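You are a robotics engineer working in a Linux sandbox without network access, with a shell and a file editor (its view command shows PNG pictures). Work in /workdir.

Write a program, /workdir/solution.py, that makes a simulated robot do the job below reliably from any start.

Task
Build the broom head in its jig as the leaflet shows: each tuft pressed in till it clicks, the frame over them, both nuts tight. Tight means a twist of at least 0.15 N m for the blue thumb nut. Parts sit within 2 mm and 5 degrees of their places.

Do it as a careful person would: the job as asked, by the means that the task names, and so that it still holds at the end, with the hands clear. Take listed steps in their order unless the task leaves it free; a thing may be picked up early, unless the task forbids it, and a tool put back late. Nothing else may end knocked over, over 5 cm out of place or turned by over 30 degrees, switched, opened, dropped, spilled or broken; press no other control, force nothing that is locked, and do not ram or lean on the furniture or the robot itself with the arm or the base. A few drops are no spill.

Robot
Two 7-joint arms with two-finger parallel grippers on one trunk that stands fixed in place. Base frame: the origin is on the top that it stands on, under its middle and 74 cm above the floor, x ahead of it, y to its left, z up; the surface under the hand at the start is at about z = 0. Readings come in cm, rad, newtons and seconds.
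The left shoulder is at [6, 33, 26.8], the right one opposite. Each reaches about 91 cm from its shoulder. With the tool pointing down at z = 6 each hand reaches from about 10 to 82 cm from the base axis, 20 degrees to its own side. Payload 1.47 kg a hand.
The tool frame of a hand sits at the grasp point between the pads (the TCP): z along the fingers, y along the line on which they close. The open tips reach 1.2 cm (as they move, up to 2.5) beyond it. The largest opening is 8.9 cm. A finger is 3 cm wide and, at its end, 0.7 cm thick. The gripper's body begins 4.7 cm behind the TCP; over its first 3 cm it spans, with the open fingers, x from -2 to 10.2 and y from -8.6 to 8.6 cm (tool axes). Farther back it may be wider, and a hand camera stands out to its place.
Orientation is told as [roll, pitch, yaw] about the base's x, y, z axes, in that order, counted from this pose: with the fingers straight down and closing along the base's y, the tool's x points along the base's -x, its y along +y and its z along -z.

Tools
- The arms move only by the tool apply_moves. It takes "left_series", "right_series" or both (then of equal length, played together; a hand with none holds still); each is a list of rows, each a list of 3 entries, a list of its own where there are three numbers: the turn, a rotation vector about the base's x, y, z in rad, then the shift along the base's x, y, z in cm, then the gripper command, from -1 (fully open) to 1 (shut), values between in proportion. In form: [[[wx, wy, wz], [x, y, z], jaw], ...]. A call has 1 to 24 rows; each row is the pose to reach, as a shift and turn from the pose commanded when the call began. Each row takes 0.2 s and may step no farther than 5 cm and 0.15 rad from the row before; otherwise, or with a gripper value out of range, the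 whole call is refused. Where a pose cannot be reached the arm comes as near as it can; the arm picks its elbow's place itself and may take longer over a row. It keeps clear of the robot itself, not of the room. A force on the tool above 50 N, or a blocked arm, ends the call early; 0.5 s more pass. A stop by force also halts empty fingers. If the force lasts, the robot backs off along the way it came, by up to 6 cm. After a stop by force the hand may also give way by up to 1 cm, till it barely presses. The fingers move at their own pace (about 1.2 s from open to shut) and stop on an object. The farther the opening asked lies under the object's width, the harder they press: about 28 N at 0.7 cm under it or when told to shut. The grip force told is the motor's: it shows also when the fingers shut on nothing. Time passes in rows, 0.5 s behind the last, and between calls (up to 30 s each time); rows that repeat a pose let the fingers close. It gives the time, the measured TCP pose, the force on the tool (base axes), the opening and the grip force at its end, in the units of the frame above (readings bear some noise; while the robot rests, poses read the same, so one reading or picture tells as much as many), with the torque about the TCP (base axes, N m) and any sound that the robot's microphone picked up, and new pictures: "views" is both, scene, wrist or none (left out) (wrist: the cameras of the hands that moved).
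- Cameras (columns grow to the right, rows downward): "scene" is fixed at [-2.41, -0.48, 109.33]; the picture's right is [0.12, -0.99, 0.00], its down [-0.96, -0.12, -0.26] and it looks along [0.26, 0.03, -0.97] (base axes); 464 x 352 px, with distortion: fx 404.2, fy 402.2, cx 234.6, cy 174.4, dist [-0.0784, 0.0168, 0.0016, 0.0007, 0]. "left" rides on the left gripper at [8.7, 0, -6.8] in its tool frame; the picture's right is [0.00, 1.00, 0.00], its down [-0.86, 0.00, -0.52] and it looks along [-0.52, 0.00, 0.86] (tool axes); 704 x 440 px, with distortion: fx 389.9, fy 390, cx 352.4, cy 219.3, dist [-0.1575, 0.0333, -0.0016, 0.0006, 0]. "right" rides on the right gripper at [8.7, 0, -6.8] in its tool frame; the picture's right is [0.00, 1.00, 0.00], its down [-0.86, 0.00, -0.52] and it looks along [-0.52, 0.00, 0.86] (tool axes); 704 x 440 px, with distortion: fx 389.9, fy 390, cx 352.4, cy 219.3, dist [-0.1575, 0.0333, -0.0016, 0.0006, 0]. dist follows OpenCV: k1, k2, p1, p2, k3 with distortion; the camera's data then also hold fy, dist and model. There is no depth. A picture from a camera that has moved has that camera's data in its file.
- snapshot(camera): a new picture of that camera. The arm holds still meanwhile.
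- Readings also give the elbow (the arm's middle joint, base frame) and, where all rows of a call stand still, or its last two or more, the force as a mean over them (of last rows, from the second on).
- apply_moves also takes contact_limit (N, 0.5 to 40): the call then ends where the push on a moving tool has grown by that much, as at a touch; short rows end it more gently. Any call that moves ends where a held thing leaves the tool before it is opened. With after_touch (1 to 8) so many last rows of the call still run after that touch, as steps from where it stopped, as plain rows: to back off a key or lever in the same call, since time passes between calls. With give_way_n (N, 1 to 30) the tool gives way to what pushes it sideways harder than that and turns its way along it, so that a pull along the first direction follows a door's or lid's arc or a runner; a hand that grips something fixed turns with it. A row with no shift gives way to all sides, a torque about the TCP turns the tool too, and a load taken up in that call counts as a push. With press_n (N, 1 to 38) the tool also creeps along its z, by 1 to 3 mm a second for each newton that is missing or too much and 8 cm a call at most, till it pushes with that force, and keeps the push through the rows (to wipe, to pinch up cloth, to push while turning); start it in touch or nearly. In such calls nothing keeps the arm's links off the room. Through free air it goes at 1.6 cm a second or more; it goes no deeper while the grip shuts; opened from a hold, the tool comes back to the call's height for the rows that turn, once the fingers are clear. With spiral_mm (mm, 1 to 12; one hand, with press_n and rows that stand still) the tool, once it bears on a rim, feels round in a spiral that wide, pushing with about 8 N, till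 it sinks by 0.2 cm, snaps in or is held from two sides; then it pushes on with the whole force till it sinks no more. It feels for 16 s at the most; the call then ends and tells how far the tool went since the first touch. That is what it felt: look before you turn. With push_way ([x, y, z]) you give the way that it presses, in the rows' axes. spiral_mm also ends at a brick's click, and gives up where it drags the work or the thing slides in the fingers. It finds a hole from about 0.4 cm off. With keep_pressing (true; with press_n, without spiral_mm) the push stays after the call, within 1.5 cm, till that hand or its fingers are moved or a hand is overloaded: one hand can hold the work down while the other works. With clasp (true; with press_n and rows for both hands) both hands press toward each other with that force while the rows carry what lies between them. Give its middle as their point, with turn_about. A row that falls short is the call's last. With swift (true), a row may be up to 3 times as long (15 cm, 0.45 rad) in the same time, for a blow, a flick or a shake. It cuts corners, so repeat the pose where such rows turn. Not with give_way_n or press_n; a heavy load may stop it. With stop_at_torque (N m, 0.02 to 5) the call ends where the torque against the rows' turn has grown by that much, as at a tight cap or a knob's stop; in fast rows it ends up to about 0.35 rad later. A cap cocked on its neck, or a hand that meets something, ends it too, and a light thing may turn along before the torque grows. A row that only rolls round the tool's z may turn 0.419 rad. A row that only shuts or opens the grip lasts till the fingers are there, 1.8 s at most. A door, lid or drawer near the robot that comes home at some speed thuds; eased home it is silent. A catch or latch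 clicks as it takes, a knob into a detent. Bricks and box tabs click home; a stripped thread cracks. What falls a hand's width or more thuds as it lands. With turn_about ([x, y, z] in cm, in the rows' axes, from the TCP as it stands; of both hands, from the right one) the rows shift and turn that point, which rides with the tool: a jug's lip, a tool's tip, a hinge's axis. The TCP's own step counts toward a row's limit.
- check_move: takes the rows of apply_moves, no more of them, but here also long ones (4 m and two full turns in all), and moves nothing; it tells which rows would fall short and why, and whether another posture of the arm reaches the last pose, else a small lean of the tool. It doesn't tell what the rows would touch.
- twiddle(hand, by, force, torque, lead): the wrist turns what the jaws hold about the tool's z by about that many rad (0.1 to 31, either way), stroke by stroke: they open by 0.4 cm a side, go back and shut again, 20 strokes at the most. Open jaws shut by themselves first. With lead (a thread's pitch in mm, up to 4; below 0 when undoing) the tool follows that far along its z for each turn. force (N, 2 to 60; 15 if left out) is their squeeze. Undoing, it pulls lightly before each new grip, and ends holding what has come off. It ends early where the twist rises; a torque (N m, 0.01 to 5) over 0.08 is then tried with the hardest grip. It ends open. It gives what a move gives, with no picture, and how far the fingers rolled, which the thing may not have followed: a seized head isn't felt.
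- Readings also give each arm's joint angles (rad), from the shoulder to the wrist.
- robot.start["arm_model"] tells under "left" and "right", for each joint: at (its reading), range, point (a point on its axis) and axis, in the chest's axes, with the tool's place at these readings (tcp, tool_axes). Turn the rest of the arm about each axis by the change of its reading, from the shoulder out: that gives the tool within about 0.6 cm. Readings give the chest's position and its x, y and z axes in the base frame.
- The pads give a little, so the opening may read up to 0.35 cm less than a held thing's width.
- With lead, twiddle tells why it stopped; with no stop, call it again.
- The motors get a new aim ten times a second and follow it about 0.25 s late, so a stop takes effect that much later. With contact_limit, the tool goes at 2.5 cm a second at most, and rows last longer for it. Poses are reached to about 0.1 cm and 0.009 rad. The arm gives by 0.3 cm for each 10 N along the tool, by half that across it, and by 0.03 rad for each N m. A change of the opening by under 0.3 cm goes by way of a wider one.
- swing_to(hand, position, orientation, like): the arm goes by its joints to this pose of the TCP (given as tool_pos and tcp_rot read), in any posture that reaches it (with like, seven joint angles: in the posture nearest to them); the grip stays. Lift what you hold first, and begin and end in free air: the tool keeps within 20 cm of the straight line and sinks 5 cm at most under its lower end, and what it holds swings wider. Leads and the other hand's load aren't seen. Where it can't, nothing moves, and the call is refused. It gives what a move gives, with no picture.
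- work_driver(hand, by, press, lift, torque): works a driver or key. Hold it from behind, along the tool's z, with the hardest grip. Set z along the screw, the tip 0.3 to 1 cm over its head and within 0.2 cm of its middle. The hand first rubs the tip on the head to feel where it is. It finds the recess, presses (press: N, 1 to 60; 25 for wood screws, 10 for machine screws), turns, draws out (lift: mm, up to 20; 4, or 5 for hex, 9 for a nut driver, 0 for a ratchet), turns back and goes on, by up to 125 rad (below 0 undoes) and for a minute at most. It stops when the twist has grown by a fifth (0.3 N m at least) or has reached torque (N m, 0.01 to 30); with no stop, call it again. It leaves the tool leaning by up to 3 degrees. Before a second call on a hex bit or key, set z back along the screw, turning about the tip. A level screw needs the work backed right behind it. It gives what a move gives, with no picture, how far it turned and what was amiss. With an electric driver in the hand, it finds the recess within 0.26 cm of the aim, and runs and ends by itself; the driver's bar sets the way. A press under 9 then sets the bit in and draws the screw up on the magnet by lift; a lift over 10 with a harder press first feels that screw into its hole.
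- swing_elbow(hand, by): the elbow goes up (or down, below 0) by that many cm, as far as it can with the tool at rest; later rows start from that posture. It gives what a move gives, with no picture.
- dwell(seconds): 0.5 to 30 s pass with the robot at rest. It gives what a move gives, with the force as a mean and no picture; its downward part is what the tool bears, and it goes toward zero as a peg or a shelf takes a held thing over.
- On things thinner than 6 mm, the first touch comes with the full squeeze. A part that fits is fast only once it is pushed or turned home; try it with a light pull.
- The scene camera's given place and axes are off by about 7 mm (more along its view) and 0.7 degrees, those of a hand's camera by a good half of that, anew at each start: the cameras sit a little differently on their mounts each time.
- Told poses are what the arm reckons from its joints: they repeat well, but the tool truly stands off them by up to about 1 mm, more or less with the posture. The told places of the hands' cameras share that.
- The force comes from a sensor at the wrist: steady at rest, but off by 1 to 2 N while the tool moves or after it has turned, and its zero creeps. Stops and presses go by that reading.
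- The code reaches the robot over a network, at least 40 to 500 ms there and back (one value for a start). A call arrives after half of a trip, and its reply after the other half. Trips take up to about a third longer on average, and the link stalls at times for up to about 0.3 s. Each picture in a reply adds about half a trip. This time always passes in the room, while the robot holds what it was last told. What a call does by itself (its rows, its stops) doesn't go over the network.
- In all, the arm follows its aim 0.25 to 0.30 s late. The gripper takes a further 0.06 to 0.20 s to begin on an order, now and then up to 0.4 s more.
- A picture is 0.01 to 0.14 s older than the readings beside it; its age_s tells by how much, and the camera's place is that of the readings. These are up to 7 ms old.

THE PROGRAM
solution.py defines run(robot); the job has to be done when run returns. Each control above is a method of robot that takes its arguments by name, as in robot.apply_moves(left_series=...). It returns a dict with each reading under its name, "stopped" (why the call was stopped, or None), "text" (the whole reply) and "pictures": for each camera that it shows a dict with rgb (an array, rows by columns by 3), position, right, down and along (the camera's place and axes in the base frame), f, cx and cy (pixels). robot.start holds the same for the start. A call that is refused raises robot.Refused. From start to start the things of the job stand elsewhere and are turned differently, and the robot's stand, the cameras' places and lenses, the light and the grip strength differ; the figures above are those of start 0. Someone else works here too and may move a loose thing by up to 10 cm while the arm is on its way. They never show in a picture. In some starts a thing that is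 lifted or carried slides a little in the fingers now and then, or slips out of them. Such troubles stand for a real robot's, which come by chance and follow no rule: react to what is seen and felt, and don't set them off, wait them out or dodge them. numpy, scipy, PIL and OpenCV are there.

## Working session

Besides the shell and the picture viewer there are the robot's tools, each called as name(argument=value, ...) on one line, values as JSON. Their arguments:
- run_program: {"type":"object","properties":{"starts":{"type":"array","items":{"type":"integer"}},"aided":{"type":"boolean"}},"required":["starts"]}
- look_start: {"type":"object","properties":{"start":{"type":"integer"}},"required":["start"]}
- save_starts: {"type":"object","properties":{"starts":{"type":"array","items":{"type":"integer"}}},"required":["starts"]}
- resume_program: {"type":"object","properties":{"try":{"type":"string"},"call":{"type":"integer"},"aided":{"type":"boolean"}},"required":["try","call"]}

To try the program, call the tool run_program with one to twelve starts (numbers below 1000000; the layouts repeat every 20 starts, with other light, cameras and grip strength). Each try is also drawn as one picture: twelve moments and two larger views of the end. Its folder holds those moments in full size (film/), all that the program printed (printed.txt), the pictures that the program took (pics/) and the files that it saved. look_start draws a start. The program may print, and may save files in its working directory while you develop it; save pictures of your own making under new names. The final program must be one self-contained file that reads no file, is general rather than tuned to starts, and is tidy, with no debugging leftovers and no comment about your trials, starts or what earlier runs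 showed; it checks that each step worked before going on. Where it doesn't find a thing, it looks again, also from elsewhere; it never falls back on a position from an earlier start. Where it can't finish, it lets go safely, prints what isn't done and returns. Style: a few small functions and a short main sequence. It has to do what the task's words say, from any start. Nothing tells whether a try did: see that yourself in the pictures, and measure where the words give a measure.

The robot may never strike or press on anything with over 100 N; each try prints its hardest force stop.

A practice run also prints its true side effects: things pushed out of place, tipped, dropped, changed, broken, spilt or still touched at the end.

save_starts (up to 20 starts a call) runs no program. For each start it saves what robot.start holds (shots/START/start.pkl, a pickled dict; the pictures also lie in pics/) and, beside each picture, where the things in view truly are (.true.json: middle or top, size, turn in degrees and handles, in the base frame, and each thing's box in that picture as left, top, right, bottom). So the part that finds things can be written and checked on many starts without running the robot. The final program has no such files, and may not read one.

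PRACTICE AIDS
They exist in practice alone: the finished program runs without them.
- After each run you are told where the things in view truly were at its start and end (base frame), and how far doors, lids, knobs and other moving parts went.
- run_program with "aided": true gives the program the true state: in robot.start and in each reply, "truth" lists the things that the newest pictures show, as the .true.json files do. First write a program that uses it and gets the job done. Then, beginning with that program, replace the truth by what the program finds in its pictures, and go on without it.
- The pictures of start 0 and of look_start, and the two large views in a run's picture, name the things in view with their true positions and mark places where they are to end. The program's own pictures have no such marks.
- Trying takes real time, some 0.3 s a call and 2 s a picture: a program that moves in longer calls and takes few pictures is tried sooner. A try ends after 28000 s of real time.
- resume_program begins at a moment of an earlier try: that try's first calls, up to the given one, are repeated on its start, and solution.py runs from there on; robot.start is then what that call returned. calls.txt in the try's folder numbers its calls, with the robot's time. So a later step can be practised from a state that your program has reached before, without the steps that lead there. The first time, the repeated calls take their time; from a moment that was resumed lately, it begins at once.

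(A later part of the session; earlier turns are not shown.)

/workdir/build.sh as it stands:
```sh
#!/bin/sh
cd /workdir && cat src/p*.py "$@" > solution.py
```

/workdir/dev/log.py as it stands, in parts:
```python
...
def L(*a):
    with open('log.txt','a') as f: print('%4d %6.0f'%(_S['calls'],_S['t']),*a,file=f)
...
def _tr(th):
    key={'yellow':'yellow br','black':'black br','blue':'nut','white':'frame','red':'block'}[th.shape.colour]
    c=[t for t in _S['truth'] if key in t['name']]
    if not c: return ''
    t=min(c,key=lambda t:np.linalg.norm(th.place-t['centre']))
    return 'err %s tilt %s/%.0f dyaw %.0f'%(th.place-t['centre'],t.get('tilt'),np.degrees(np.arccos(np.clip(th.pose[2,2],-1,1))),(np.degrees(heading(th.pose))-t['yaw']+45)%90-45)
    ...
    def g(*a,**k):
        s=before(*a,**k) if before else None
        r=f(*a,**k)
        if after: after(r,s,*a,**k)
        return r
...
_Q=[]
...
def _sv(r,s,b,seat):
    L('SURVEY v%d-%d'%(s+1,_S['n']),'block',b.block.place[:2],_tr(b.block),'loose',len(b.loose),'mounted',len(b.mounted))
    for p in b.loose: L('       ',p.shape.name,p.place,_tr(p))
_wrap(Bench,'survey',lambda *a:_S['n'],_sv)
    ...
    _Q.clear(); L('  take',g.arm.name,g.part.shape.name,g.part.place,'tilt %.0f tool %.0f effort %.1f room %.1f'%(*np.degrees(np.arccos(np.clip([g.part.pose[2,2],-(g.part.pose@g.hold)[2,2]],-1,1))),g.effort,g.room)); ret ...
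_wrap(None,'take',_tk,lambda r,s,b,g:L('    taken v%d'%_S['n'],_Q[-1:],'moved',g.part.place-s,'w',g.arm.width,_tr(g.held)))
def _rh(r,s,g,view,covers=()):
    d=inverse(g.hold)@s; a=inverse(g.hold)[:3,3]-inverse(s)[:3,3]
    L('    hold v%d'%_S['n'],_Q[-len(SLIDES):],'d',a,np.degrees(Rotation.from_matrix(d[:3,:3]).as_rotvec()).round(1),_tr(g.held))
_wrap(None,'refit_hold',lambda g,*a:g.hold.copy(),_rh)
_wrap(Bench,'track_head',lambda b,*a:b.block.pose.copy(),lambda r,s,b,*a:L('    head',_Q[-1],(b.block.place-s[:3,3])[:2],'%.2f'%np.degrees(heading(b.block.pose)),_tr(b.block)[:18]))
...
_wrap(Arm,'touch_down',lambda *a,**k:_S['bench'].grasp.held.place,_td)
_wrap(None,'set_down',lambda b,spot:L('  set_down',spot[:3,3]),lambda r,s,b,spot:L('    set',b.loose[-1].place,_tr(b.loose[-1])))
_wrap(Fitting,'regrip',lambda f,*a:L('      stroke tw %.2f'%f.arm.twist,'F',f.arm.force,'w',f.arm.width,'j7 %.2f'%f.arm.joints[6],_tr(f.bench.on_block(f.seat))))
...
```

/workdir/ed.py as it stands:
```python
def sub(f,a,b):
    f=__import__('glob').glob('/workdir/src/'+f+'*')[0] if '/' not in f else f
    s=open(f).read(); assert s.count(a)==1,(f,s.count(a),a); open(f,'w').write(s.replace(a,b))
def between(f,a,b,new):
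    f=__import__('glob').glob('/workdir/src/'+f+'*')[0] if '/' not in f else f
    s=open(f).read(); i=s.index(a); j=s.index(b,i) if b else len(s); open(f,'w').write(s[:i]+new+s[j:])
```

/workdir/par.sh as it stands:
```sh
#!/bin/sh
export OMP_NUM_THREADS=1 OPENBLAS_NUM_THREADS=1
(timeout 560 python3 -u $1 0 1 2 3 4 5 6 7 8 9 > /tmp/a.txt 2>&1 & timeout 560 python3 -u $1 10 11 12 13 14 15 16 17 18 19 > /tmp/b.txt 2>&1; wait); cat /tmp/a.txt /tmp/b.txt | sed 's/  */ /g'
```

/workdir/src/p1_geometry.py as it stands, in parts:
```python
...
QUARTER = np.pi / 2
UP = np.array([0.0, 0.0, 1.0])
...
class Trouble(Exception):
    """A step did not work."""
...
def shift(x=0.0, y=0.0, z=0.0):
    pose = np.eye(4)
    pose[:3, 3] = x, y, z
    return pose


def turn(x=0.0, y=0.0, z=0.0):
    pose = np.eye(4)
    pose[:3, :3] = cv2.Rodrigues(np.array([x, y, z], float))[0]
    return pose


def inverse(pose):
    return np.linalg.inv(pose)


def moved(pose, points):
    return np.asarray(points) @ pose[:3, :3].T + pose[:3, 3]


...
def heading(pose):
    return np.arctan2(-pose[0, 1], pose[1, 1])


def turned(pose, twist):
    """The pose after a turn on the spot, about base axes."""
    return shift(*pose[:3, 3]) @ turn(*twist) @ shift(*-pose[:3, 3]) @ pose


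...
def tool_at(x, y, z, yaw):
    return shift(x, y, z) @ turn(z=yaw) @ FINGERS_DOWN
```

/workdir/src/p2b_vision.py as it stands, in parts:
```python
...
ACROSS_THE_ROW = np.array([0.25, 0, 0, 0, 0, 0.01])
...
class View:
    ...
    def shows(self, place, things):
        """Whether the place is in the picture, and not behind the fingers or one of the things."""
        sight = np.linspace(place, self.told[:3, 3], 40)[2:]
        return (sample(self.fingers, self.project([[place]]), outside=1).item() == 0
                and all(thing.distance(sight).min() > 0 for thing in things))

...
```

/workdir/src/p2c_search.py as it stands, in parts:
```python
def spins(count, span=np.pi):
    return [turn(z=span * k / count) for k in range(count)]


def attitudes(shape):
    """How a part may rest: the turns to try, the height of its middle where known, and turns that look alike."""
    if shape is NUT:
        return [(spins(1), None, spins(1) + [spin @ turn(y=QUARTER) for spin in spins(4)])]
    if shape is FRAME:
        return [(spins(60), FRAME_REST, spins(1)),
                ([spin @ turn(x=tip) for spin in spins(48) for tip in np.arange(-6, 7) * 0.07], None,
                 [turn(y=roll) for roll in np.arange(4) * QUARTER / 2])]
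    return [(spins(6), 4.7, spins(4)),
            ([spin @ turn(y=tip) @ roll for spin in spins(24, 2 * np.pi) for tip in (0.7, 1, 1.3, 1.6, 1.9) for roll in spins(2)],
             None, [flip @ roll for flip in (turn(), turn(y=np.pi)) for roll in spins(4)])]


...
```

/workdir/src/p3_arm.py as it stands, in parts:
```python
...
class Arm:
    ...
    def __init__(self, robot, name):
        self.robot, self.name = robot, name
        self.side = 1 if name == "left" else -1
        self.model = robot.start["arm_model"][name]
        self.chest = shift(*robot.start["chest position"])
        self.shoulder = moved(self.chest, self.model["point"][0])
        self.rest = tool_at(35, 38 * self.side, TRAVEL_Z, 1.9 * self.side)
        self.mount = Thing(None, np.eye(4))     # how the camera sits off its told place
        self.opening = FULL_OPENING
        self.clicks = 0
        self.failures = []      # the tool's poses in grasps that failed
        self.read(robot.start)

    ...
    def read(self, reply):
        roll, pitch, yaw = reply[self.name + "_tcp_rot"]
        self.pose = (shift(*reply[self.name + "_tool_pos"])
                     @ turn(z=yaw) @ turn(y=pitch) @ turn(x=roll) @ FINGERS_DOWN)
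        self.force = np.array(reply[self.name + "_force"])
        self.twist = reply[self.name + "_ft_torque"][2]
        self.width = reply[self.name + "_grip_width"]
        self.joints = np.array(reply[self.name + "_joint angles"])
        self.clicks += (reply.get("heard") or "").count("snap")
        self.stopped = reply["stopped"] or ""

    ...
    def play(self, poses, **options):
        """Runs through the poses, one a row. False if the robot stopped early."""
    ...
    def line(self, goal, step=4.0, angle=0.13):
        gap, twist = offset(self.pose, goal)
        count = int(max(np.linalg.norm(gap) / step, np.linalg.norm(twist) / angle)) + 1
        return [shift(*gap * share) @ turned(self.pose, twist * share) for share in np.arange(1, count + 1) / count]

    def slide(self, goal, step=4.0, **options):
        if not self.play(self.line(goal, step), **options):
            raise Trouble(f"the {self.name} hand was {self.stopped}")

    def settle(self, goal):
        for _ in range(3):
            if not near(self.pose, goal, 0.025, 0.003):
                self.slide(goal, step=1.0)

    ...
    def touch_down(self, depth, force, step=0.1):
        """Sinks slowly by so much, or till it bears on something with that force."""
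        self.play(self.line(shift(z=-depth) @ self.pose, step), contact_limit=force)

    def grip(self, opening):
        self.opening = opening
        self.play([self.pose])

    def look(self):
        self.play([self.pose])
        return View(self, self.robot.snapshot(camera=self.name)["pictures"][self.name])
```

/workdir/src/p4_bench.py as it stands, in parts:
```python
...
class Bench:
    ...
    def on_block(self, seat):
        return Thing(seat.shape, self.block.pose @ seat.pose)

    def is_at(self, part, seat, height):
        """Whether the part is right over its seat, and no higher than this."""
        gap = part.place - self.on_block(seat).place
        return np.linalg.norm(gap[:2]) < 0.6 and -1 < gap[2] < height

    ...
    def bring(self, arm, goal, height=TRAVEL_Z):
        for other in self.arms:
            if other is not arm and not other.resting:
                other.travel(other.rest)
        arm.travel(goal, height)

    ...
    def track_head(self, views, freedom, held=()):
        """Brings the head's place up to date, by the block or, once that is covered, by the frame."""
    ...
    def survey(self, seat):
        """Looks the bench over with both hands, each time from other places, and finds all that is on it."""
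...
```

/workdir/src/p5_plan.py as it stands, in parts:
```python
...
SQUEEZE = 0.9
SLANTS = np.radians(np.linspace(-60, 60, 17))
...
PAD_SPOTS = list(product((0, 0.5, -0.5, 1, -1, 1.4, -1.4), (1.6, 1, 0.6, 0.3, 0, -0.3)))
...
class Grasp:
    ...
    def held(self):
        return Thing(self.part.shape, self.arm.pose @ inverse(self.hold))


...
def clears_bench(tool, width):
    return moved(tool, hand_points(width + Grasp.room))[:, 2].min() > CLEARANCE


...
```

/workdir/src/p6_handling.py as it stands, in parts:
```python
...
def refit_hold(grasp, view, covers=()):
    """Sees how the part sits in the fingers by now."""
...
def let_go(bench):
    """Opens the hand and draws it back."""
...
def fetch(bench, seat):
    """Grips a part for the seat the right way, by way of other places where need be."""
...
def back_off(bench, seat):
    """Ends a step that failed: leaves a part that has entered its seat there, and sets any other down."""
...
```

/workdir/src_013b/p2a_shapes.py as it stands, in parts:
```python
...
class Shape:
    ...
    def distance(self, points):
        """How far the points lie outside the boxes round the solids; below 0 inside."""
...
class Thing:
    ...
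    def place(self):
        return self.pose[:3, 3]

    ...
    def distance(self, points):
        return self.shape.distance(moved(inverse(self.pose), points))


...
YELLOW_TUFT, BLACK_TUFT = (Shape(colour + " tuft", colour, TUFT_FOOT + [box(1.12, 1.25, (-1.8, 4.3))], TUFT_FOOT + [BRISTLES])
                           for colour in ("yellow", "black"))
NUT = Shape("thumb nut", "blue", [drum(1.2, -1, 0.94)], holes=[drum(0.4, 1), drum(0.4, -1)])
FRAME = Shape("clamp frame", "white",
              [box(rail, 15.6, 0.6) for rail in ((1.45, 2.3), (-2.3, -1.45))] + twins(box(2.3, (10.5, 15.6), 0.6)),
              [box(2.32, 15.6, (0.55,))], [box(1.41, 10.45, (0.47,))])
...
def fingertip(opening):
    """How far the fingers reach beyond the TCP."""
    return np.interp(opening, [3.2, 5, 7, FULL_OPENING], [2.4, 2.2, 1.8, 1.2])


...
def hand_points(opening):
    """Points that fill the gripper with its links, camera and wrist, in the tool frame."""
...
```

```bash
cd /workdir && cat > src/p7_task.py <<'EOF'

# ---------------------------------------------------------------- the job

# How far over its seat a part is when it meets the rim of its socket or the tips of the studs.
ENTRY = {YELLOW_TUFT: 0.9, BLACK_TUFT: 0.9, FRAME: 2.8, NUT: 1.5}
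OVER_THE_TUFTS = 7.3
# Where to try for a hole, across and along the row, from where it shows.
PECKS = [(0, 0), (0, 0), (0, 0.14), (0, -0.14), (0.12, 0.07), (-0.12, -0.07), (0.12, -0.07), (-0.12, 0.07),
         (0, 0.28), (0, -0.28), (0, 0.42), (0, -0.42)]
TIGHT = 0.27    # N m
WRIST_RANGE = np.array([-2.95, 2.95])


class Fitting:
    """A held part on its way into its seat. The hand's camera faces the open end of the row."""

    def __init__(self, bench, seat):
        self.bench, self.seat, self.grasp, self.arm = bench, seat, bench.grasp, bench.grasp.arm
        self.entered = bench.is_at(self.grasp.held, seat, ENTRY[seat.shape] - 0.3)
        self.side = np.sign(-heading(self.arm.pose) if self.entered or seat.shape is FRAME else seat.place[1])
        seat.pose = shift(*seat.place) @ turn(z=-self.side * QUARTER - heading(self.grasp.hold))

    @property
    def height(self):
        return self.grasp.held.place[2] - self.seat.place[2]

    def tool(self, height, across=0.0, along=0.0):
        """The tool's pose with the part so high over its seat and so far aside."""
        return self.bench.block.pose @ shift(across, along, height) @ self.seat.pose @ self.grasp.hold

    def line_up(self):
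        view = self.arm.look()
        hiders = [self.bench.on_block(seat) for seat in self.bench.mounted if self.seat.shape in (seat.shape, FRAME)]
        refit_hold(self.grasp, view, hiders)
        if self.seat.shape is not FRAME:
            self.bench.track_head([view], ACROSS_THE_ROW, [self.grasp.held])

    def feel_past(self, rim, force, lookout=(0.5, 0, 0)):
        """Lowers the part past a rim at this height; where it bears on the rim, lifts it and tries beside."""
        for aside in PECKS:
            self.arm.settle(shift(z=rim) @ self.tool(*lookout))
            self.line_up()
            self.arm.settle(self.tool(rim + 0.5, *aside))
            self.arm.touch_down(1.15, force)
            if self.height < rim - 0.45 or self.arm.heard_click:
                return
            if self.seat.shape is not FRAME:
                self.grasp.hold = shift(z=self.height - rim) @ self.grasp.hold
            self.arm.slide(shift(z=1) @ self.arm.pose, step=0.5)
        raise Trouble("it does not go in")

    def offer(self, *rims):
        """Carries the frame or a nut over and starts it onto the studs."""
        if not self.entered:
            self.bench.bring(self.arm, self.tool(rims[0] + 2.5), height=21)
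            self.line_up()
            for rim in rims:
                self.feel_past(rim, 4)

    def press(self):
        """Presses a tuft in till it clicks. It is lined up beside its socket, where its plug shows best."""
        rim, lookout = ENTRY[self.seat.shape], (2.5, 0, 2 * self.side)
        if not self.entered:
            self.bench.bring(self.arm, shift(z=rim) @ self.tool(*lookout), height=25)
        for again in range(3):
            if again or not self.entered:
                self.feel_past(rim, 7, lookout)
            for force in (10, 18):
                self.arm.touch_down(self.height + 1, force)
                if any(arm.heard_click for arm in self.bench.arms):
                    return
            self.arm.slide(shift(z=1.5) @ self.arm.pose, step=0.2, contact_limit=6)
        raise Trouble("it does not click")

    def lower(self):
        """Lowers the frame over the tufts onto the block."""
        self.offer(OVER_THE_TUFTS, ENTRY[FRAME])
        self.arm.touch_down(self.height + 0.5, 6, step=0.15)
        if self.height > 0.5:
            raise Trouble("it sticks above the block")

    def regrip(self, axis, yaw):
        self.arm.grip(self.grasp.width + 0.9)
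        goal = tool_at(*axis[:2], self.seat.place[2] + 1.8, yaw)
        self.arm.play(self.arm.line(goal, angle=0.4), swift=True)
        self.arm.grip(self.grasp.width - SQUEEZE)
        if not self.grasp.holds:
            raise Trouble("it came off the stud")

    def screw(self):
        """Runs a nut down in quarter turns, which keep the fingers clear of the tufts, and tightens it."""
        self.offer(ENTRY[NUT])
        arm, axis, snug = self.arm, self.grasp.held.place, False
        stops = heading(arm.pose) - arm.side * arm.joints[6] + WRIST_RANGE
        start, finish = np.clip(heading(self.bench.block.pose) + QUARTER * (np.array([0.5, -0.5]) - self.side), *stops)
        for _ in range(int(20 * np.pi / max(start - finish, 0.5))):
            self.regrip(axis, start)
            slack, end = arm.twist, shift(z=-0.08) @ turned(arm.pose, (finish - start) * UP)
            snug = snug or not arm.play(arm.line(end, angle=0.2), swift=True, stop_at_torque=0.1)
            for pose in arm.line(end, angle=0.05) if snug else []:
                arm.play([pose], swift=True)
                if arm.twist - slack > TIGHT:
                    return
            snug = arm.twist - slack > 0.08
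        raise Trouble("it does not get tight")


def mount(bench, seat, drive_home):
    """Fetches a part and fits it. After a mishap, looks the bench over and tries again."""
    for arm in bench.arms:
        arm.heard_click = False
    for attempt in range(10):
        try:
            if attempt or not bench.mounted or seat.shape is FRAME:
                bench.survey(seat)
            fetch(bench, seat)
            drive_home(Fitting(bench, seat))
            bench.mounted.append(seat)
            let_go(bench)
            return True
        except Trouble as trouble:
            print(f"Trouble with a {seat.shape.name}: {trouble}")
            back_off(bench, seat)
    return False


EOF
sed -n '/^def leaflet_steps/,$p' src_013b/p7_task.py >> src/p7_task.py
python3 - <<'EOF'
from ed import *
sub('p3','self.clicks = 0','self.heard_click = False')
sub('p3','self.clicks += (reply.get("heard") or "").count("snap")','self.heard_click |= "snap" in (reply.get("heard") or "")')
sub('p2c','for tip in (0.7, 1, 1.3, 1.6, 1.9) for roll','for tip in np.arange(7) * 0.31 for roll')
sub('dev/log.py',"_Q[-len(SLIDES):]","_Q[0],max(_Q),len(_Q)//17")
sub('dev/log.py',"lambda g,*a:g.hold.copy()","lambda g,*a:(_Q.clear(),g.hold.copy())[1]")
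sub('dev/log.py',",lambda r,s,b,spot:L('    set',b.loose[-1].place,_tr(b.loose[-1])))",")")
sub('dev/log.py',"'moved',g.part.place-s,","")
sub('dev/log.py',"    for p in b.loose: L('       ',p.shape.name,p.place,_tr(p))","    for p in b.loose: L('       *',p.shape.name,p.place,_tr(p))")
EOF
./build.sh dev/log.py && python3 -c "import solution"; rm /tmp/bench*; ./par.sh dev/t9.py | grep -E "==|FAIL|tilt [1-9]"
```

```text
== 0 11 [39. 5.] 35s r1.5 r1.6 r1.1 r1.1 l1.3 l1.4 l1.6 l1.5 l5.0 r3.2 l3.1 
 blue l [44. 23. 1.] tilt 89>89 tool 23>23 cam -0.4 e 11.5 [55. 43. 1.] 12s
 blue l [55. 43. 1.] tilt 89>30 tool 0>58 cam 0.0 e 4.0 [55. 43. 1.] 2s
== 1 11 [39. 5.] 16s r1.1 r1.6 r1.6 r1.1 l1.3 l1.5 r1.5 l1.5 l4.9 l2.3 l3.4 
== 2 11 [39. -5.] 17s r1.2 r1.6 r1.1 r1.1 l1.0 l1.5 l1.6 r1.5 r5.0 r2.9 r2.7 
== 3 11 [40. -5.] 22s r1.4 r1.1 l1.5 r1.1 l1.1 l2.5 l3.1 l1.1 r5.1 r2.7 r4.3 
 yellow r [ 53. -33. 1.] tilt 92>92 tool 0>0 cam -0.0 e 4.0 [ 44. -49. 1.] 3s
 yellow r [ 44. -49. 1.] tilt 92>0 tool 30>62 cam 0.5 e 5.5 [ 44. -49. 4.] 1s
== 4 11 [34. 10.] 18s r0.9 r1.4 l1.6 r1.3 l1.3 l1.4 l2.0 l1.4 l5.4 r2.5 l2.7 
== 5 11 [39. -5.] 24s r1.4 r1.7 r1.7 r1.0 l1.4 l1.7 r2.1 r1.4 r5.0 r4.4 r2.3 
 yellow r [ 22. -45. 1.] tilt 91>0 tool 60>31 cam 0.9 e 8.1 [ 44. -49. 4.] 2s
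== 6 11 [34. 10.] 19s r1.1 r1.3 r1.7 r1.1 l1.0 l1.4 l1.2 l1.2 l5.4 r2.2 l2.6 
 blue l [35. 31. 1.] tilt 27>30 tool 23>19 cam -0.4 e 5.8 [47. 45. 1.] 4s
== 7 11 [40. 15.] 16s r1.2 l1.3 r1.3 r1.4 l1.4 l1.6 l1.7 l1.6 l5.4 l6.2 l2.8 
== 8 11 [39. 5.] 31s r1.3 r1.6 l5.2 r1.1 l1.5 l1.6 l2.1 r1.5 l4.9 l2.9 r10.8 
== 9 11 [34. -0.] 20s r1.0 r1.2 r1.2 r1.3 l1.6 l1.4 l1.1 l1.1 r4.9 l2.7 r2.9 
 yellow r [ 50. -27. 2.] tilt 96>96 tool 1>1 cam -0.0 e 3.9 [ 48. -26. 2.] 4s
 yellow r [ 48. -26. 2.] tilt 96>0 tool 38>59 cam -0.6 e 5.8 [ 48. -26. 4.] 1s
== 10 11 [40. -5.] 15s r1.4 r1.5 r1.5 r2.0 l1.5 l1.9 l3.3 r1.4 r5.0 l4.4 r2.3 
== 11 11 [40. 15.] 19s r1.3 r1.4 r1.6 l2.7 l1.2 l1.4 l1.3 l1.4 l5.4 l4.4 r2.3 
 black l [22. 58. 1.] tilt 91>0 tool 30>61 cam -0.5 e 6.0 [21. 59. 4.] 0s
== 12 11 [39. 5.] 18s r1.3 r1.3 l1.5 r1.2 l1.0 l1.7 l2.0 r1.5 l5.0 l2.7 l2.9 
 blue l [42. 24. 1.] tilt 86>150 tool 23>41 cam -0.4 e 7.3 [53. 34. 1.] 5s
== 13 11 [ 34. -10.] 34s r1.5 r2.6 r1.0 r1.0 l1.1 l1.5 r1.3 l1.2 r5.5 r4.2 l2.6 
 black r [47. 17. 1.] tilt 90>90 tool 2>2 cam 0.0 e 5.9 [ 50. -39. 1.] 7s
 black r [ 50. -39. 1.] tilt 90>0 tool 30>60 cam -0.5 e 5.9 [ 50. -39. 4.] 2s
 black l [33. 34. 3.] tilt 73>73 tool 29>29 cam 0.2 e 6.5 [47. 22. 3.] 5s
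 black l [47. 22. 3.] tilt 73>0 tool 29>56 cam 0.2 e 4.8 [47. 19. 4.] 2s
 blue l [41. 10. 1.] tilt 86>150 tool 8>56 cam -0.1 e 6.1 [47. 19. 1.] 5s
== 14 11 [34. 15.] 26s r1.4 l1.4 r1.3 r1.4 l1.3 l1.4 l1.5 r5.5 l2.7 r2.2 
 FAIL black tuft [(array([29.77, 33.02, 2.45]), array([-0.37, -0.91, 0.21]))]
== 15 11 [39. -5.] 22s r1.2 r1.4 r1.6 r1.1 l1.2 l1.5 l1.5 r1.6 r5.0 r2.3 r2.3 
== 16 11 [39. 5.] 18s r1.4 r1.5 r1.7 l1.5 l1.0 l1.5 r1.4 r1.5 l5.0 r2.3 r2.7 
== 17 11 [39. 15.] 19s r1.3 r1.5 r2.1 l1.5 l1.5 l1.9 l2.0 l1.2 l5.4 l2.6 r2.2 
 black l [23. 34. 1.] tilt 94>0 tool 53>42 cam 0.8 e 10.7 [21. -5. 4.] 5s
== 18 11 [39. -5.] 17s r1.0 r1.7 r2.0 l1.5 l1.5 l1.7 l1.6 r1.4 r4.9 l3.9 r2.3 
== 19 11 [35. 0.] 19s r1.3 r1.4 r1.7 r1.2 l1.3 l1.2 l2.7 l1.2 l4.9 r4.9 l5.8 
```

```bash
cd /workdir && python3 - <<'EOF'
from ed import *
between('p5','def slanting_grasps','def clears_bench','''def pinches(shape):
    """Where two pads can pinch a shape: the height on its axis, the line of closing, the width and the effort."""
    if shape is NUT:
        return [(0, spin[:3, 1], 2.4, 0) for spin in spins(12, 2 * np.pi)] + [(0, UP, 2.0, 0), (0, -UP, 2.0, 0)]
    if shape is FRAME:
        return []
    return [(height, spin[:3, 1], width, (3.2 - height) / 2)
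            for height in (3.2, 1.2, -0.6) for spin, width in zip(spins(4, 2 * np.pi), [2.45, 2.25] * 2)]


def slanting_grasps(part):
    """Grasps on any two opposite faces with the hand at a slant, by the middle or by an edge of the pads."""
    for height, normal, width, effort in pinches(part.shape):
        point, across = moved(part.pose, height * UP), part.pose[:3, :3] @ normal
        if abs(across[2]) > 0.75:
            continue
        level = tool_at(*point, np.arctan2(-across[0], across[1])) @ turn(x=-np.arcsin(across[2]))
        for slant, (aside, inset) in product(SLANTS, PAD_SPOTS):
            tool = level @ turn(y=slant) @ shift(aside, 0, inset - fingertip(width))
            risk = 2 * slant ** 2 + 6 * abs(across[2]) + 4 / 9 ** inset + 4 / 9 ** (1.6 - abs(aside))
            if clears_bench(tool, width) and part.distance(moved(tool, hand_points(width + Grasp.room))).min() > -0.1:
                yield Grasp(part, inverse(part.pose) @ tool, width, effort + risk)


''')
EOF
export OMP_NUM_THREADS=1; (python3 dev/t9.py 14 3 5 4 > /tmp/a.txt & python3 dev/t9.py 9 11 13 17 > /tmp/b.txt; wait); cat /tmp/a.txt /tmp/b.txt | sed 's/  */ /g'
```

```text
== 14 11 [34. 15.] 1s r1.4 l1.4 r1.3 r1.4 l1.3 l1.4 l1.5 l1.2 r5.5 l2.7 r2.2 
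 yellow r [ 21. -11. 4.] tilt 0>0 tool 15>15 cam 0.3 e 1.7 [ 50. -29. 4.] 24s
 yellow l [11. 15. 4.] tilt 0>0 tool 30>30 cam 0.5 e 2.2 [48. 53. 4.] 35s
 yellow r [ 12. -14. 4.] tilt 0>0 tool 30>30 cam -0.5 e 2.3 [ 50. -29. 4.] 11s
 yellow r [11. -4. 4.] tilt 0>0 tool 38>38 cam -0.6 e 2.7 [ 50. -29. 4.] 7s
 black l [17. 37. 4.] tilt 0>0 tool 38>38 cam -0.6 e 2.9 [48. 53. 4.] 10s
 black l [30. 33. 2.] tilt 78>78 tool 15>15 cam -0.3 e 9.6 [48. 53. 3.] 23s
 black l [48. 53. 3.] tilt 78>0 tool 15>63 cam 0.3 e 3.4 [39. 59. 4.] 5s
== 3 11 [40. -5.] 1s r1.4 r1.1 l1.5 r1.1 l1.1 l2.5 l3.1 l1.1 r5.1 r2.7 r4.3 
 yellow r [ 51. -27. 4.] tilt 0>0 tool 15>15 cam 0.3 e 1.5 [ 44. -49. 4.] 13s
 yellow r [51. -9. 4.] tilt 0>0 tool 15>15 cam 0.3 e 2.3 [18. 7. 4.] 9s
 yellow r [ 53. -33. 1.] tilt 92>92 tool 0>0 cam -0.0 e 4.0 [ 44. -49. 1.] 6s
 yellow r [ 44. -49. 1.] tilt 92>0 tool 30>62 cam 0.5 e 5.5 [ 44. -49. 4.] 3s
 black l [22. 31. 4.] tilt 0>0 tool 23>23 cam -0.4 e 2.2 [47. 36. 4.] 6s
== 5 11 [39. -5.] 0s r1.4 r1.7 r1.7 r1.0 l1.4 l1.7 r2.1 r1.4 r5.0 r4.4 r2.3 
 yellow r [ 22. -45. 1.] tilt 91>0 tool 60>31 cam 0.9 e 8.1 [ 44. -49. 4.] 4s
 black l [15. 17. 4.] tilt 0>0 tool 23>22 cam -0.4 e 2.2 [18. -8. 4.] 7s
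 blue l [28. 31. 2.] tilt 0>0 tool 8>8 cam 0.1 e 5.5 [18. -2. 1.] 12s
== 4 11 [34. 10.] 0s r0.9 r1.4 l1.6 r1.3 l1.3 l1.4 l2.0 l1.4 l5.4 r2.5 l2.7 
 yellow l [12. 7. 4.] tilt 0>0 tool 23>23 cam -0.4 e 1.9 [45. 16. 4.] 11s
 yellow r [ 9. -19. 4.] tilt 0>0 tool 52>52 cam 0.8 e 3.8 [ 48. -19. 4.] 27s
 black l [23. 35. 5.] tilt 0>0 tool 23>23 cam 0.4 e 2.1 [48. 45. 4.] 9s
 blue l [15. 24. 1.] tilt 0>0 tool 30>30 cam -0.5 e 8.2 [48. 45. 1.] 14s
== 9 11 [34. -0.] 0s r1.0 r1.2 r1.2 r1.3 l1.6 l1.4 l1.1 l1.1 r4.9 l2.7 r2.9 
 yellow r [ 22. -36. 5.] tilt 0>0 tool 23>23 cam -0.4 e 2.4 [ 48. -44. 4.] 16s
 yellow r [ 17. -30. 4.] tilt 0>0 tool 30>30 cam -0.5 e 2.6 [ 48. -38. 4.] 11s
 yellow r [ 50. -27. 2.] tilt 96>96 tool 1>1 cam -0.0 e 3.9 [ 48. -26. 2.] 7s
 yellow r [ 48. -26. 2.] tilt 96>0 tool 38>59 cam -0.6 e 5.8 [ 48. -26. 4.] 4s
 black l [19. 21. 4.] tilt 0>0 tool 22>22 cam -0.4 e 2.5 [48. 32. 4.] 14s
 black l [17. 28. 4.] tilt 0>0 tool 30>30 cam -0.5 e 2.5 [48. 32. 4.] 5s
== 11 11 [40. 15.] 0s r1.3 r1.4 r1.6 l2.7 l1.2 l1.4 l1.3 l1.4 l5.4 l4.4 r2.3 
 black l [22. 58. 1.] tilt 91>0 tool 30>61 cam -0.5 e 6.0 [21. 59. 4.] 2s
 blue l [22. 38. 1.] tilt 0>0 tool 23>23 cam 0.4 e 6.0 [18. -3. 1.] 13s
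== 13 11 [ 34. -10.] 0s r1.5 r2.6 r1.0 r1.0 l1.1 l1.5 r1.3 l1.2 r5.5 r4.2 l2.6 
 yellow r [ 25. -35. 5.] tilt 0>0 tool 23>23 cam -0.4 e 2.1 [ 42. -54. 4.] 10s
 yellow r [ 17. -43. 4.] tilt 0>0 tool 23>23 cam -0.4 e 2.2 [ 42. -54. 4.] 6s
 black r [47. 17. 1.] tilt 90>90 tool 2>2 cam 0.0 e 5.9 [ 50. -39. 1.] 13s
 black r [ 50. -39. 1.] tilt 90>0 tool 30>60 cam -0.5 e 5.9 [ 50. -39. 4.] 4s
 black l [33. 34. 3.] tilt 73>73 tool 26>26 cam 0.1 e 6.1 [47. 22. 3.] 9s
 black l [47. 22. 3.] tilt 73>0 tool 29>56 cam 0.2 e 4.8 [47. 19. 4.] 4s
 blue l [41. 10. 1.] tilt 86>150 tool 8>56 cam -0.1 e 6.1 [47. 19. 1.] 5s
== 17 11 [39. 15.] 0s r1.3 r1.5 r2.1 l1.5 l1.5 l1.9 l2.0 l1.2 l5.4 l2.6 r2.2 
 yellow r [ 22. -12. 4.] tilt 0>0 tool 23>23 cam -0.4 e 1.5 [18. 6. 4.] 7s
 black l [23. 34. 1.] tilt 94>0 tool 53>42 cam 0.8 e 10.7 [21. -5. 4.] 10s
```

```bash
cd /workdir && ./build.sh dev/log.py && python3 -c "import solution" && df -h . | tail -1 && du -sh runs
```

```text
/dev/vda        252G  2.8G   79G   4% /
1.3G	runs
```

run_program(starts=[40,43,44,45,46,48,49,52,53,54,57,51], aided=true)

```text
start 40: the program ran to its end; ended at 5969 s after 3291 calls; force stops 0; side effects: none; picture: runs/014_start40/film.png
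truly, at the start (base frame, cm): white clamp frame middle [30.0, 5.0, 3.4], turned -90.0 degrees; black bristle tuft middle [35.4, 35.3, 5.2], turned 90.0 degrees; black bristle tuft middle [33.7, 48.1, 4.3], turned 87.0 degrees; black bristle tuft middle [47.2, 26.4, 5.2], turned -54.0 degrees; black bristle tuft middle [48.4, 31.8, 5.2], turned 124.0 degrees; yellow bristle tuft middle [52.8, -24.7, 4.3], turned 98.0 degrees; yellow bristle tuft middle [19.1, -28.9, 4.3], turned 97.0 degrees; yellow bristle tuft middle [33.6, -38.0, 4.3], turned -116.0 degrees; yellow bristle tuft middle [23.3, -22.0, 4.3], turned -117.0 degrees; blue thumb nut middle [43.6, 22.9, 1.2], turned -178.0 degrees; blue thumb nut middle [50.7, -17.7, 1.0], turned -61.0 degrees; broom head leaflet middle [62.3, 12.6, 13.3], turned -90.0 degrees; black tuft board middle [38.9, 34.3, 1.0], turned -91.0 degrees; red broom block middle [39.5, 5.0, 6.7], turned -90.0 degrees; broom jig middle [35.5, 5.0, 3.4], turned -90.0 degrees; yellow tuft board middle [37.5, -25.5, 1.0], turned -90.0 degrees
truly, at the end (base frame, cm): white clamp frame middle [39.3, 4.9, 8.9], turned -90.0 degrees; black bristle tuft middle [39.3, -4.1, 11.2], turned -90.0 degrees; black bristle tuft middle [39.3, -1.5, 11.2], turned -90.0 degrees; black bristle tuft middle [39.3, 14.1, 11.2], turned -90.0 degrees; black bristle tuft middle [39.3, 11.5, 11.2], turned 90.0 degrees; yellow bristle tuft middle [39.3, 6.3, 11.2], turned -90.0 degrees; yellow bristle tuft middle [39.3, 8.9, 11.2], turned -90.0 degrees; yellow bristle tuft middle [39.3, 3.7, 11.2], turned -90.0 degrees; yellow bristle tuft middle [39.3, 1.1, 11.2], turned 90.0 degrees; blue thumb nut middle [39.2, -9.2, 10.5], turned -44.0 degrees; blue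 thumb nut middle [39.3, 19.2, 10.5], turned -83.0 degrees; orange t-shirt middle [41.1, 67.9, 3.5], its own corners (two of the hem, then the upper outer ends) [[38.3, 64.5, 0.6], [39.4, 70.3, 0.5], [37.9, 76.5, 0.5], [44.8, 63.1, 0.5]], the middle of its top edge [42.7, 73.5, 2.6], 20% lying open; blue washing tub middle [40.0, 68.0, 3.5], turned -90.0 degrees; dish cloth middle [11.6, 69.4, 0.0], its own corners [[-1.1, 82.4, 0.1], [-1.6, 57.5, 0.1], [23.7, 56.8, 0.1], [24.1, 81.7, 0.1]], 100% lying open; yellow tuft board middle [37.5, -25.5, 1.0], turned -90.0 degrees; black tuft board middle [38.9, 34.3, 1.0], turned -91.0 degrees
Trouble with a thumb nut: it does not get tight
Trouble with a thumb nut: it does not get tight
Trouble with a thumb nut: it does not get tight
Trouble with a thumb nut: it does not get tight
Trouble with a thumb nut: it does not get tight
Trouble with a thumb nut: it does not get tight
Trouble with a thumb nut: it does not get tight
Trouble with a thumb nut: it does not get tight
Trouble with a thumb nut: it does not get tight
Trouble with a thumb nut: it does not get tight
Not fitted: thumb nut

start 43: the simulator could not run this start; take another

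start 44: the simulator could not run this start; take another

start 45: the program ran to its end; ended at 2065 s after 1213 calls; force stops 0; side effects: none; picture: runs/014_start45/film.png
truly, at the start (base frame, cm): white clamp frame middle [30.0, -5.0, 3.4], turned -90.0 degrees; black bristle tuft middle [51.4, 16.8, 4.3], turned -175.0 degrees; black bristle tuft middle [34.8, 25.4, 5.2], turned -49.0 degrees; black bristle tuft middle [15.1, 16.9, 4.3], turned 171.0 degrees; black bristle tuft middle [24.9, 18.3, 4.3], turned -62.0 degrees; yellow bristle tuft middle [51.0, -19.3, 4.3], turned -15.0 degrees; yellow bristle tuft middle [40.5, -24.7, 5.2], turned -99.0 degrees; yellow bristle tuft middle [19.9, -11.5, 4.3], turned 41.0 degrees; blue thumb nut middle [27.6, 31.0, 1.9], turned 106.0 degrees; blue thumb nut middle [32.8, -27.5, 1.9], turned 155.0 degrees; yellow tuft board middle [37.6, -32.5, 1.0], turned -88.0 degrees; red broom block middle [39.5, -5.0, 6.7], turned -90.0 degrees; broom jig middle [35.5, -5.0, 3.4], turned -90.0 degrees; broom head leaflet middle [64.6, -5.5, 13.3], turned -90.0 degrees; black tuft board middle [37.7, 26.9, 1.0], turned -92.0 degrees
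truly, at the end (base frame, cm): white clamp frame middle [39.5, -5.1, 8.9], turned -90.0 degrees; black bristle tuft middle [39.5, -14.2, 11.2], turned -90.0 degrees; black bristle tuft middle [39.5, -11.6, 11.2], turned -91.0 degrees; black bristle tuft middle [39.6, 4.0, 11.2], turned -90.0 degrees; black bristle tuft middle [39.6, 1.4, 11.2], turned 89.0 degrees; yellow bristle tuft middle [39.6, -3.8, 11.2], turned -90.0 degrees; yellow bristle tuft middle [39.6, -6.4, 11.2], turned -91.0 degrees; yellow bristle tuft middle [39.6, -1.2, 11.2], turned 90.0 degrees; yellow bristle tuft middle [39.5, -9.0, 11.2], turned -90.0 degrees; blue thumb nut middle [39.6, 9.1, 10.8], turned -126.0 degrees; orange t-shirt middle [41.1, 57.9, 3.5], its own corners (two of the hem, then the upper outer ends) [[38.3, 54.5, 0.6], [39.4, 60.3, 0.5], [37.9, 66.5, 0.5], [44.8, 53.1, 0.5]], the middle of its top edge [42.7, 63.5, 2.6], 20% lying open; blue washing tub middle [40.0, 58.0, 3.5], turned -90.0 degrees; dish cloth middle [11.6, 59.4, 0.0], its own corners [[-1.2, 72.4, 0.1], [-1.6, 47.5, 0.1], [23.7, 46.8, 0.1], [24.1, 71.7, 0.1]], 100% lying open; black tuft board middle [37.7, 26.9, 1.0], turned -92.0 degrees; yellow tuft board middle [37.6, -32.5, 1.0], turned -88.0 degrees
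Trouble with a thumb nut: the broom head is not where it was
Trouble with a thumb nut: the broom head is not where it was
The broom head is built.

start 46: the simulator could not run this start; take another

start 48: the simulator could not run this start; take another

start 49: the simulator could not run this start; take another

start 52: the simulator could not run this start; take another

start 53: the program ran to its end; ended at 6633 s after 3565 calls; force stops 0; side effects: none; picture: runs/014_start53/film.png
truly, at the start (base frame, cm): white clamp frame middle [25.0, -10.0, 3.4], turned -90.0 degrees; black bristle tuft middle [47.5, 17.1, 1.2], turned 160.0 degrees; black bristle tuft middle [33.6, 34.1, 2.7], turned 139.0 degrees; black bristle tuft middle [40.7, 29.2, 5.2], turned 123.0 degrees; black bristle tuft middle [32.2, 13.7, 5.2], turned -2.0 degrees; yellow bristle tuft middle [17.5, -43.1, 4.3], turned -125.0 degrees; yellow bristle tuft middle [24.8, -35.0, 5.2], turned -180.0 degrees; yellow bristle tuft middle [44.1, -15.6, 4.3], turned 145.0 degrees; yellow bristle tuft middle [44.0, -22.4, 4.3], turned -9.0 degrees; blue thumb nut middle [41.5, 10.0, 1.2], turned -162.0 degrees; blue thumb nut middle [35.1, -36.9, 1.9], turned 78.0 degrees; red broom block middle [34.5, -10.0, 6.7], turned -90.0 degrees; yellow tuft board middle [33.8, -39.5, 1.0], turned -91.0 degrees; broom jig middle [30.5, -10.0, 3.4], turned -90.0 degrees; broom head leaflet middle [58.9, -10.1, 13.3], turned -87.0 degrees; black tuft board middle [32.4, 21.7, 1.0], turned -95.0 degrees
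truly, at the end (base frame, cm): white clamp frame middle [34.7, -10.4, 8.9], turned -90.0 degrees; black bristle tuft middle [34.7, -1.4, 11.2], turned -90.0 degrees; black bristle tuft middle [34.7, -4.0, 11.2], turned -90.0 degrees; black bristle tuft middle [34.8, -17.0, 11.2], turned 90.0 degrees; black bristle tuft middle [34.8, -19.6, 11.2], turned -90.0 degrees; yellow bristle tuft middle [34.8, -6.6, 11.2], turned 90.0 degrees; yellow bristle tuft middle [34.8, -14.4, 11.2], turned -90.0 degrees; yellow bristle tuft middle [34.8, -9.2, 11.2], turned -90.0 degrees; yellow bristle tuft middle [34.8, -11.8, 11.2], turned 90.0 degrees; blue thumb nut middle [34.9, -24.7, 10.5], turned -47.0 degrees; blue thumb nut middle [34.7, 3.7, 10.5], turned 46.0 degrees; orange t-shirt middle [36.1, 52.9, 3.5], its own corners (two of the hem, then the upper outer ends) [[33.3, 49.6, 0.6], [34.4, 55.4, 0.5], [32.9, 61.6, 0.5], [39.8, 48.1, 0.5]], the middle of its top edge [37.7, 58.6, 2.6], 20% lying open; blue washing tub middle [35.0, 53.0, 3.5], turned -90.0 degrees; yellow tuft board middle [33.8, -39.5, 1.0], turned -91.0 degrees; black tuft board middle [32.2, 21.7, 1.0], turned -96.0 degrees; dish cloth middle [6.6, 54.4, 0.0], its own corners [[-6.2, 67.4, 0.1], [-6.6, 42.5, 0.1], [18.7, 41.8, 0.1], [19.1, 66.7, 0.1]], 100% lying open
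Trouble with a thumb nut: the broom head is not where it was
Trouble with a thumb nut: it does not get tight
Trouble with a thumb nut: it does not get tight
Trouble with a thumb nut: it does not get tight
Trouble with a thumb nut: it does not get tight
Trouble with a thumb nut: it does not get tight
Trouble with a thumb nut: it does not get tight
Trouble with a thumb nut: it does not get tight
Trouble with a thumb nut: it does not get tight
Trouble with a thumb nut: it does not get tight
Trouble with a thumb nut: it does not get tight
Not fitted: thumb nut

start 54: the program ran to its end; ended at 3851 s after 2014 calls; force stops 0; side effects: none; picture: runs/014_start54/film.png
truly, at the start (base frame, cm): white clamp frame middle [24.9, 14.9, 3.4], turned -89.0 degrees; black bristle tuft middle [29.8, 33.1, 2.5], turned 158.0 degrees; black bristle tuft middle [29.8, 58.0, 4.3], turned 70.0 degrees; black bristle tuft middle [17.1, 36.5, 4.3], turned -42.0 degrees; black bristle tuft middle [27.0, 53.5, 5.2], turned -93.0 degrees; yellow bristle tuft middle [12.1, -13.5, 4.3], turned -119.0 degrees; yellow bristle tuft middle [10.6, -4.1, 4.3], turned 67.0 degrees; yellow bristle tuft middle [20.7, -11.5, 4.3], turned -174.0 degrees; yellow bristle tuft middle [10.9, 14.8, 4.3], turned 124.0 degrees; blue thumb nut middle [42.8, 46.3, 1.9], turned 176.0 degrees; blue thumb nut middle [41.5, -29.7, 1.0], turned -14.0 degrees; black tuft board middle [32.5, 45.5, 1.0], turned -90.0 degrees; red broom block middle [34.5, 15.0, 6.7], turned -90.0 degrees; orange t-shirt middle [36.1, 77.9, 3.5], its own corners (two of the hem, then the upper outer ends) [[33.3, 74.5, 0.6], [34.4, 80.3, 0.5], [32.9, 86.5, 0.5], [39.8, 73.1, 0.5]], the middle of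 its top edge [37.6, 83.5, 2.6], 20% lying open; broom head leaflet middle [58.3, 23.1, 13.3], turned -88.0 degrees; blue washing tub middle [35.0, 78.0, 3.5], turned -90.0 degrees
truly, at the end (base frame, cm): white clamp frame middle [34.5, 15.0, 8.9], turned -90.0 degrees; black bristle tuft middle [34.6, 24.1, 11.2], turned -91.0 degrees; black bristle tuft middle [34.6, 21.5, 11.2], turned 90.0 degrees; yellow bristle tuft middle [34.5, 16.3, 11.2], turned 90.0 degrees; yellow bristle tuft middle [34.5, 18.9, 11.2], turned -90.0 degrees; yellow bristle tuft middle [34.5, 13.7, 11.2], turned 90.0 degrees; blue thumb nut middle [34.6, 29.2, 10.5], turned -30.0 degrees; black tuft board middle [32.5, 45.5, 1.0], turned -90.0 degrees; orange t-shirt middle [36.1, 77.9, 3.5], its own corners (two of the hem, then the upper outer ends) [[33.3, 74.5, 0.6], [34.4, 80.3, 0.5], [32.9, 86.5, 0.5], [39.8, 73.1, 0.5]], the middle of its top edge [37.6, 83.5, 2.6], 20% lying open; blue washing tub middle [35.0, 78.0, 3.5], turned -90.0 degrees; yellow tuft board middle [35.0, -14.3, 1.0], turned -89.0 degrees; dish cloth middle [6.6, 79.4, 0.0], its own corners [[-6.2, 92.4, 0.1], [-6.6, 67.5, 0.1], [18.6, 66.8, 0.1], [19.1, 91.7, 0.1]], 100% lying open
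Trouble with a yellow tuft: the right hand did not get there. stopped (right hand): the held thing left the tool; the commanded pose is now the measured one
Trouble with a yellow tuft: the right hand did not get there. stopped (right hand): the held thing left the tool; the commanded pose is now the measured one
Trouble with a yellow tuft: the left arm refused a move: it found no way there; nothing moved
Trouble with a black tuft: none is in sight and in reach
Trouble with a black tuft: none is in sight and in reach
The broom head is built.

start 57: the program ran to its end; ended at 7540 s after 4089 calls; force stops 0; side effects: none; picture: runs/014_start57/film.png
truly, at the start (base frame, cm): white clamp frame middle [30.0, 15.0, 3.4], turned -90.0 degrees; black bristle tuft middle [23.5, 34.0, 1.6], turned -28.0 degrees; black bristle tuft middle [23.0, 54.7, 4.3], turned -19.0 degrees; black bristle tuft middle [51.1, 58.9, 4.3], turned 84.0 degrees; black bristle tuft middle [49.0, 23.4, 4.3], turned -79.0 degrees; yellow bristle tuft middle [21.6, -11.8, 4.3], turned -100.0 degrees; yellow bristle tuft middle [35.6, -28.8, 4.3], turned 41.0 degrees; yellow bristle tuft middle [50.2, -1.5, 4.3], turned 14.0 degrees; yellow bristle tuft middle [49.7, -26.2, 4.3], turned 28.0 degrees; blue thumb nut middle [37.0, 58.4, 1.0], turned -11.0 degrees; blue thumb nut middle [41.5, -30.2, 1.0], turned -111.0 degrees; red broom block middle [39.5, 15.0, 6.7], turned -90.0 degrees; broom jig middle [35.5, 15.0, 3.4], turned -90.0 degrees; broom head leaflet middle [63.9, 11.8, 13.3], turned -88.0 degrees; black tuft board middle [38.7, 44.1, 1.0], turned -97.0 degrees; yellow tuft board middle [37.5, -15.5, 1.0], turned -90.0 degrees
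truly, at the end (base frame, cm): white clamp frame middle [39.8, 14.6, 8.9], turned -90.0 degrees; black bristle tuft middle [39.7, 23.6, 11.2], turned -90.0 degrees; black bristle tuft middle [39.8, 8.0, 11.2], turned 90.0 degrees; black bristle tuft middle [39.8, 5.4, 11.2], turned 90.0 degrees; black bristle tuft middle [39.7, 21.0, 11.2], turned -90.0 degrees; yellow bristle tuft middle [39.8, 18.4, 11.2], turned -90.0 degrees; yellow bristle tuft middle [39.8, 15.8, 11.2], turned 90.0 degrees; yellow bristle tuft middle [39.8, 10.6, 11.2], turned 90.0 degrees; yellow bristle tuft middle [39.8, 13.2, 11.2], turned 90.0 degrees; blue thumb nut middle [39.9, 0.3, 10.5], turned 0.0 degrees; blue thumb nut middle [39.7, 28.7, 10.5], turned -64.0 degrees; black tuft board middle [38.6, 44.1, 1.0], turned -97.0 degrees; orange t-shirt middle [41.1, 77.9, 3.5], its own corners (two of the hem, then the upper outer ends) [[38.3, 74.5, 0.6], [39.4, 80.3, 0.5], [37.9, 86.5, 0.5], [44.8, 73.1, 0.5]], the middle of its top edge [42.6, 83.5, 2.6], 20% lying open; blue washing tub middle [40.0, 78.0, 3.5], turned -90.0 degrees; yellow tuft board middle [37.5, -15.5, 1.0], turned -90.0 degrees; dish cloth middle [11.6, 79.4, 0.0], its own corners [[-1.2, 92.4, 0.1], [-1.6, 67.5, 0.1], [23.6, 66.8, 0.1], [24.1, 91.7, 0.1]], 100% lying open
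Trouble with a black tuft: the fingers missed it
Trouble with a clamp frame: it does not go in
Trouble with a thumb nut: the broom head is not where it was
Trouble with a thumb nut: the broom head is not where it was
Trouble with a thumb nut: the left hand did not get there. stopped (left hand): the held thing left the tool; the commanded pose is now the measured one
Trouble with a thumb nut: the left hand did not get there. stopped (left hand): the held thing left the tool; the commanded pose is now the measured one
Trouble with a thumb nut: it does not get tight
Trouble with a thumb nut: it does not get tight
Trouble with a thumb nut: it does not get tight
Trouble with a thumb nut: it does not get tight
Trouble with a thumb nut: it does not get tight
Trouble with a thumb nut: it does not get tight
Trouble with a thumb nut: it does not get tight
Trouble with a thumb nut: it does not get tight
Trouble with a thumb nut: it does not get tight
Trouble with a thumb nut: it does not get tight
Not fitted: thumb nut

start 51: the simulator could not run this start; take another
```

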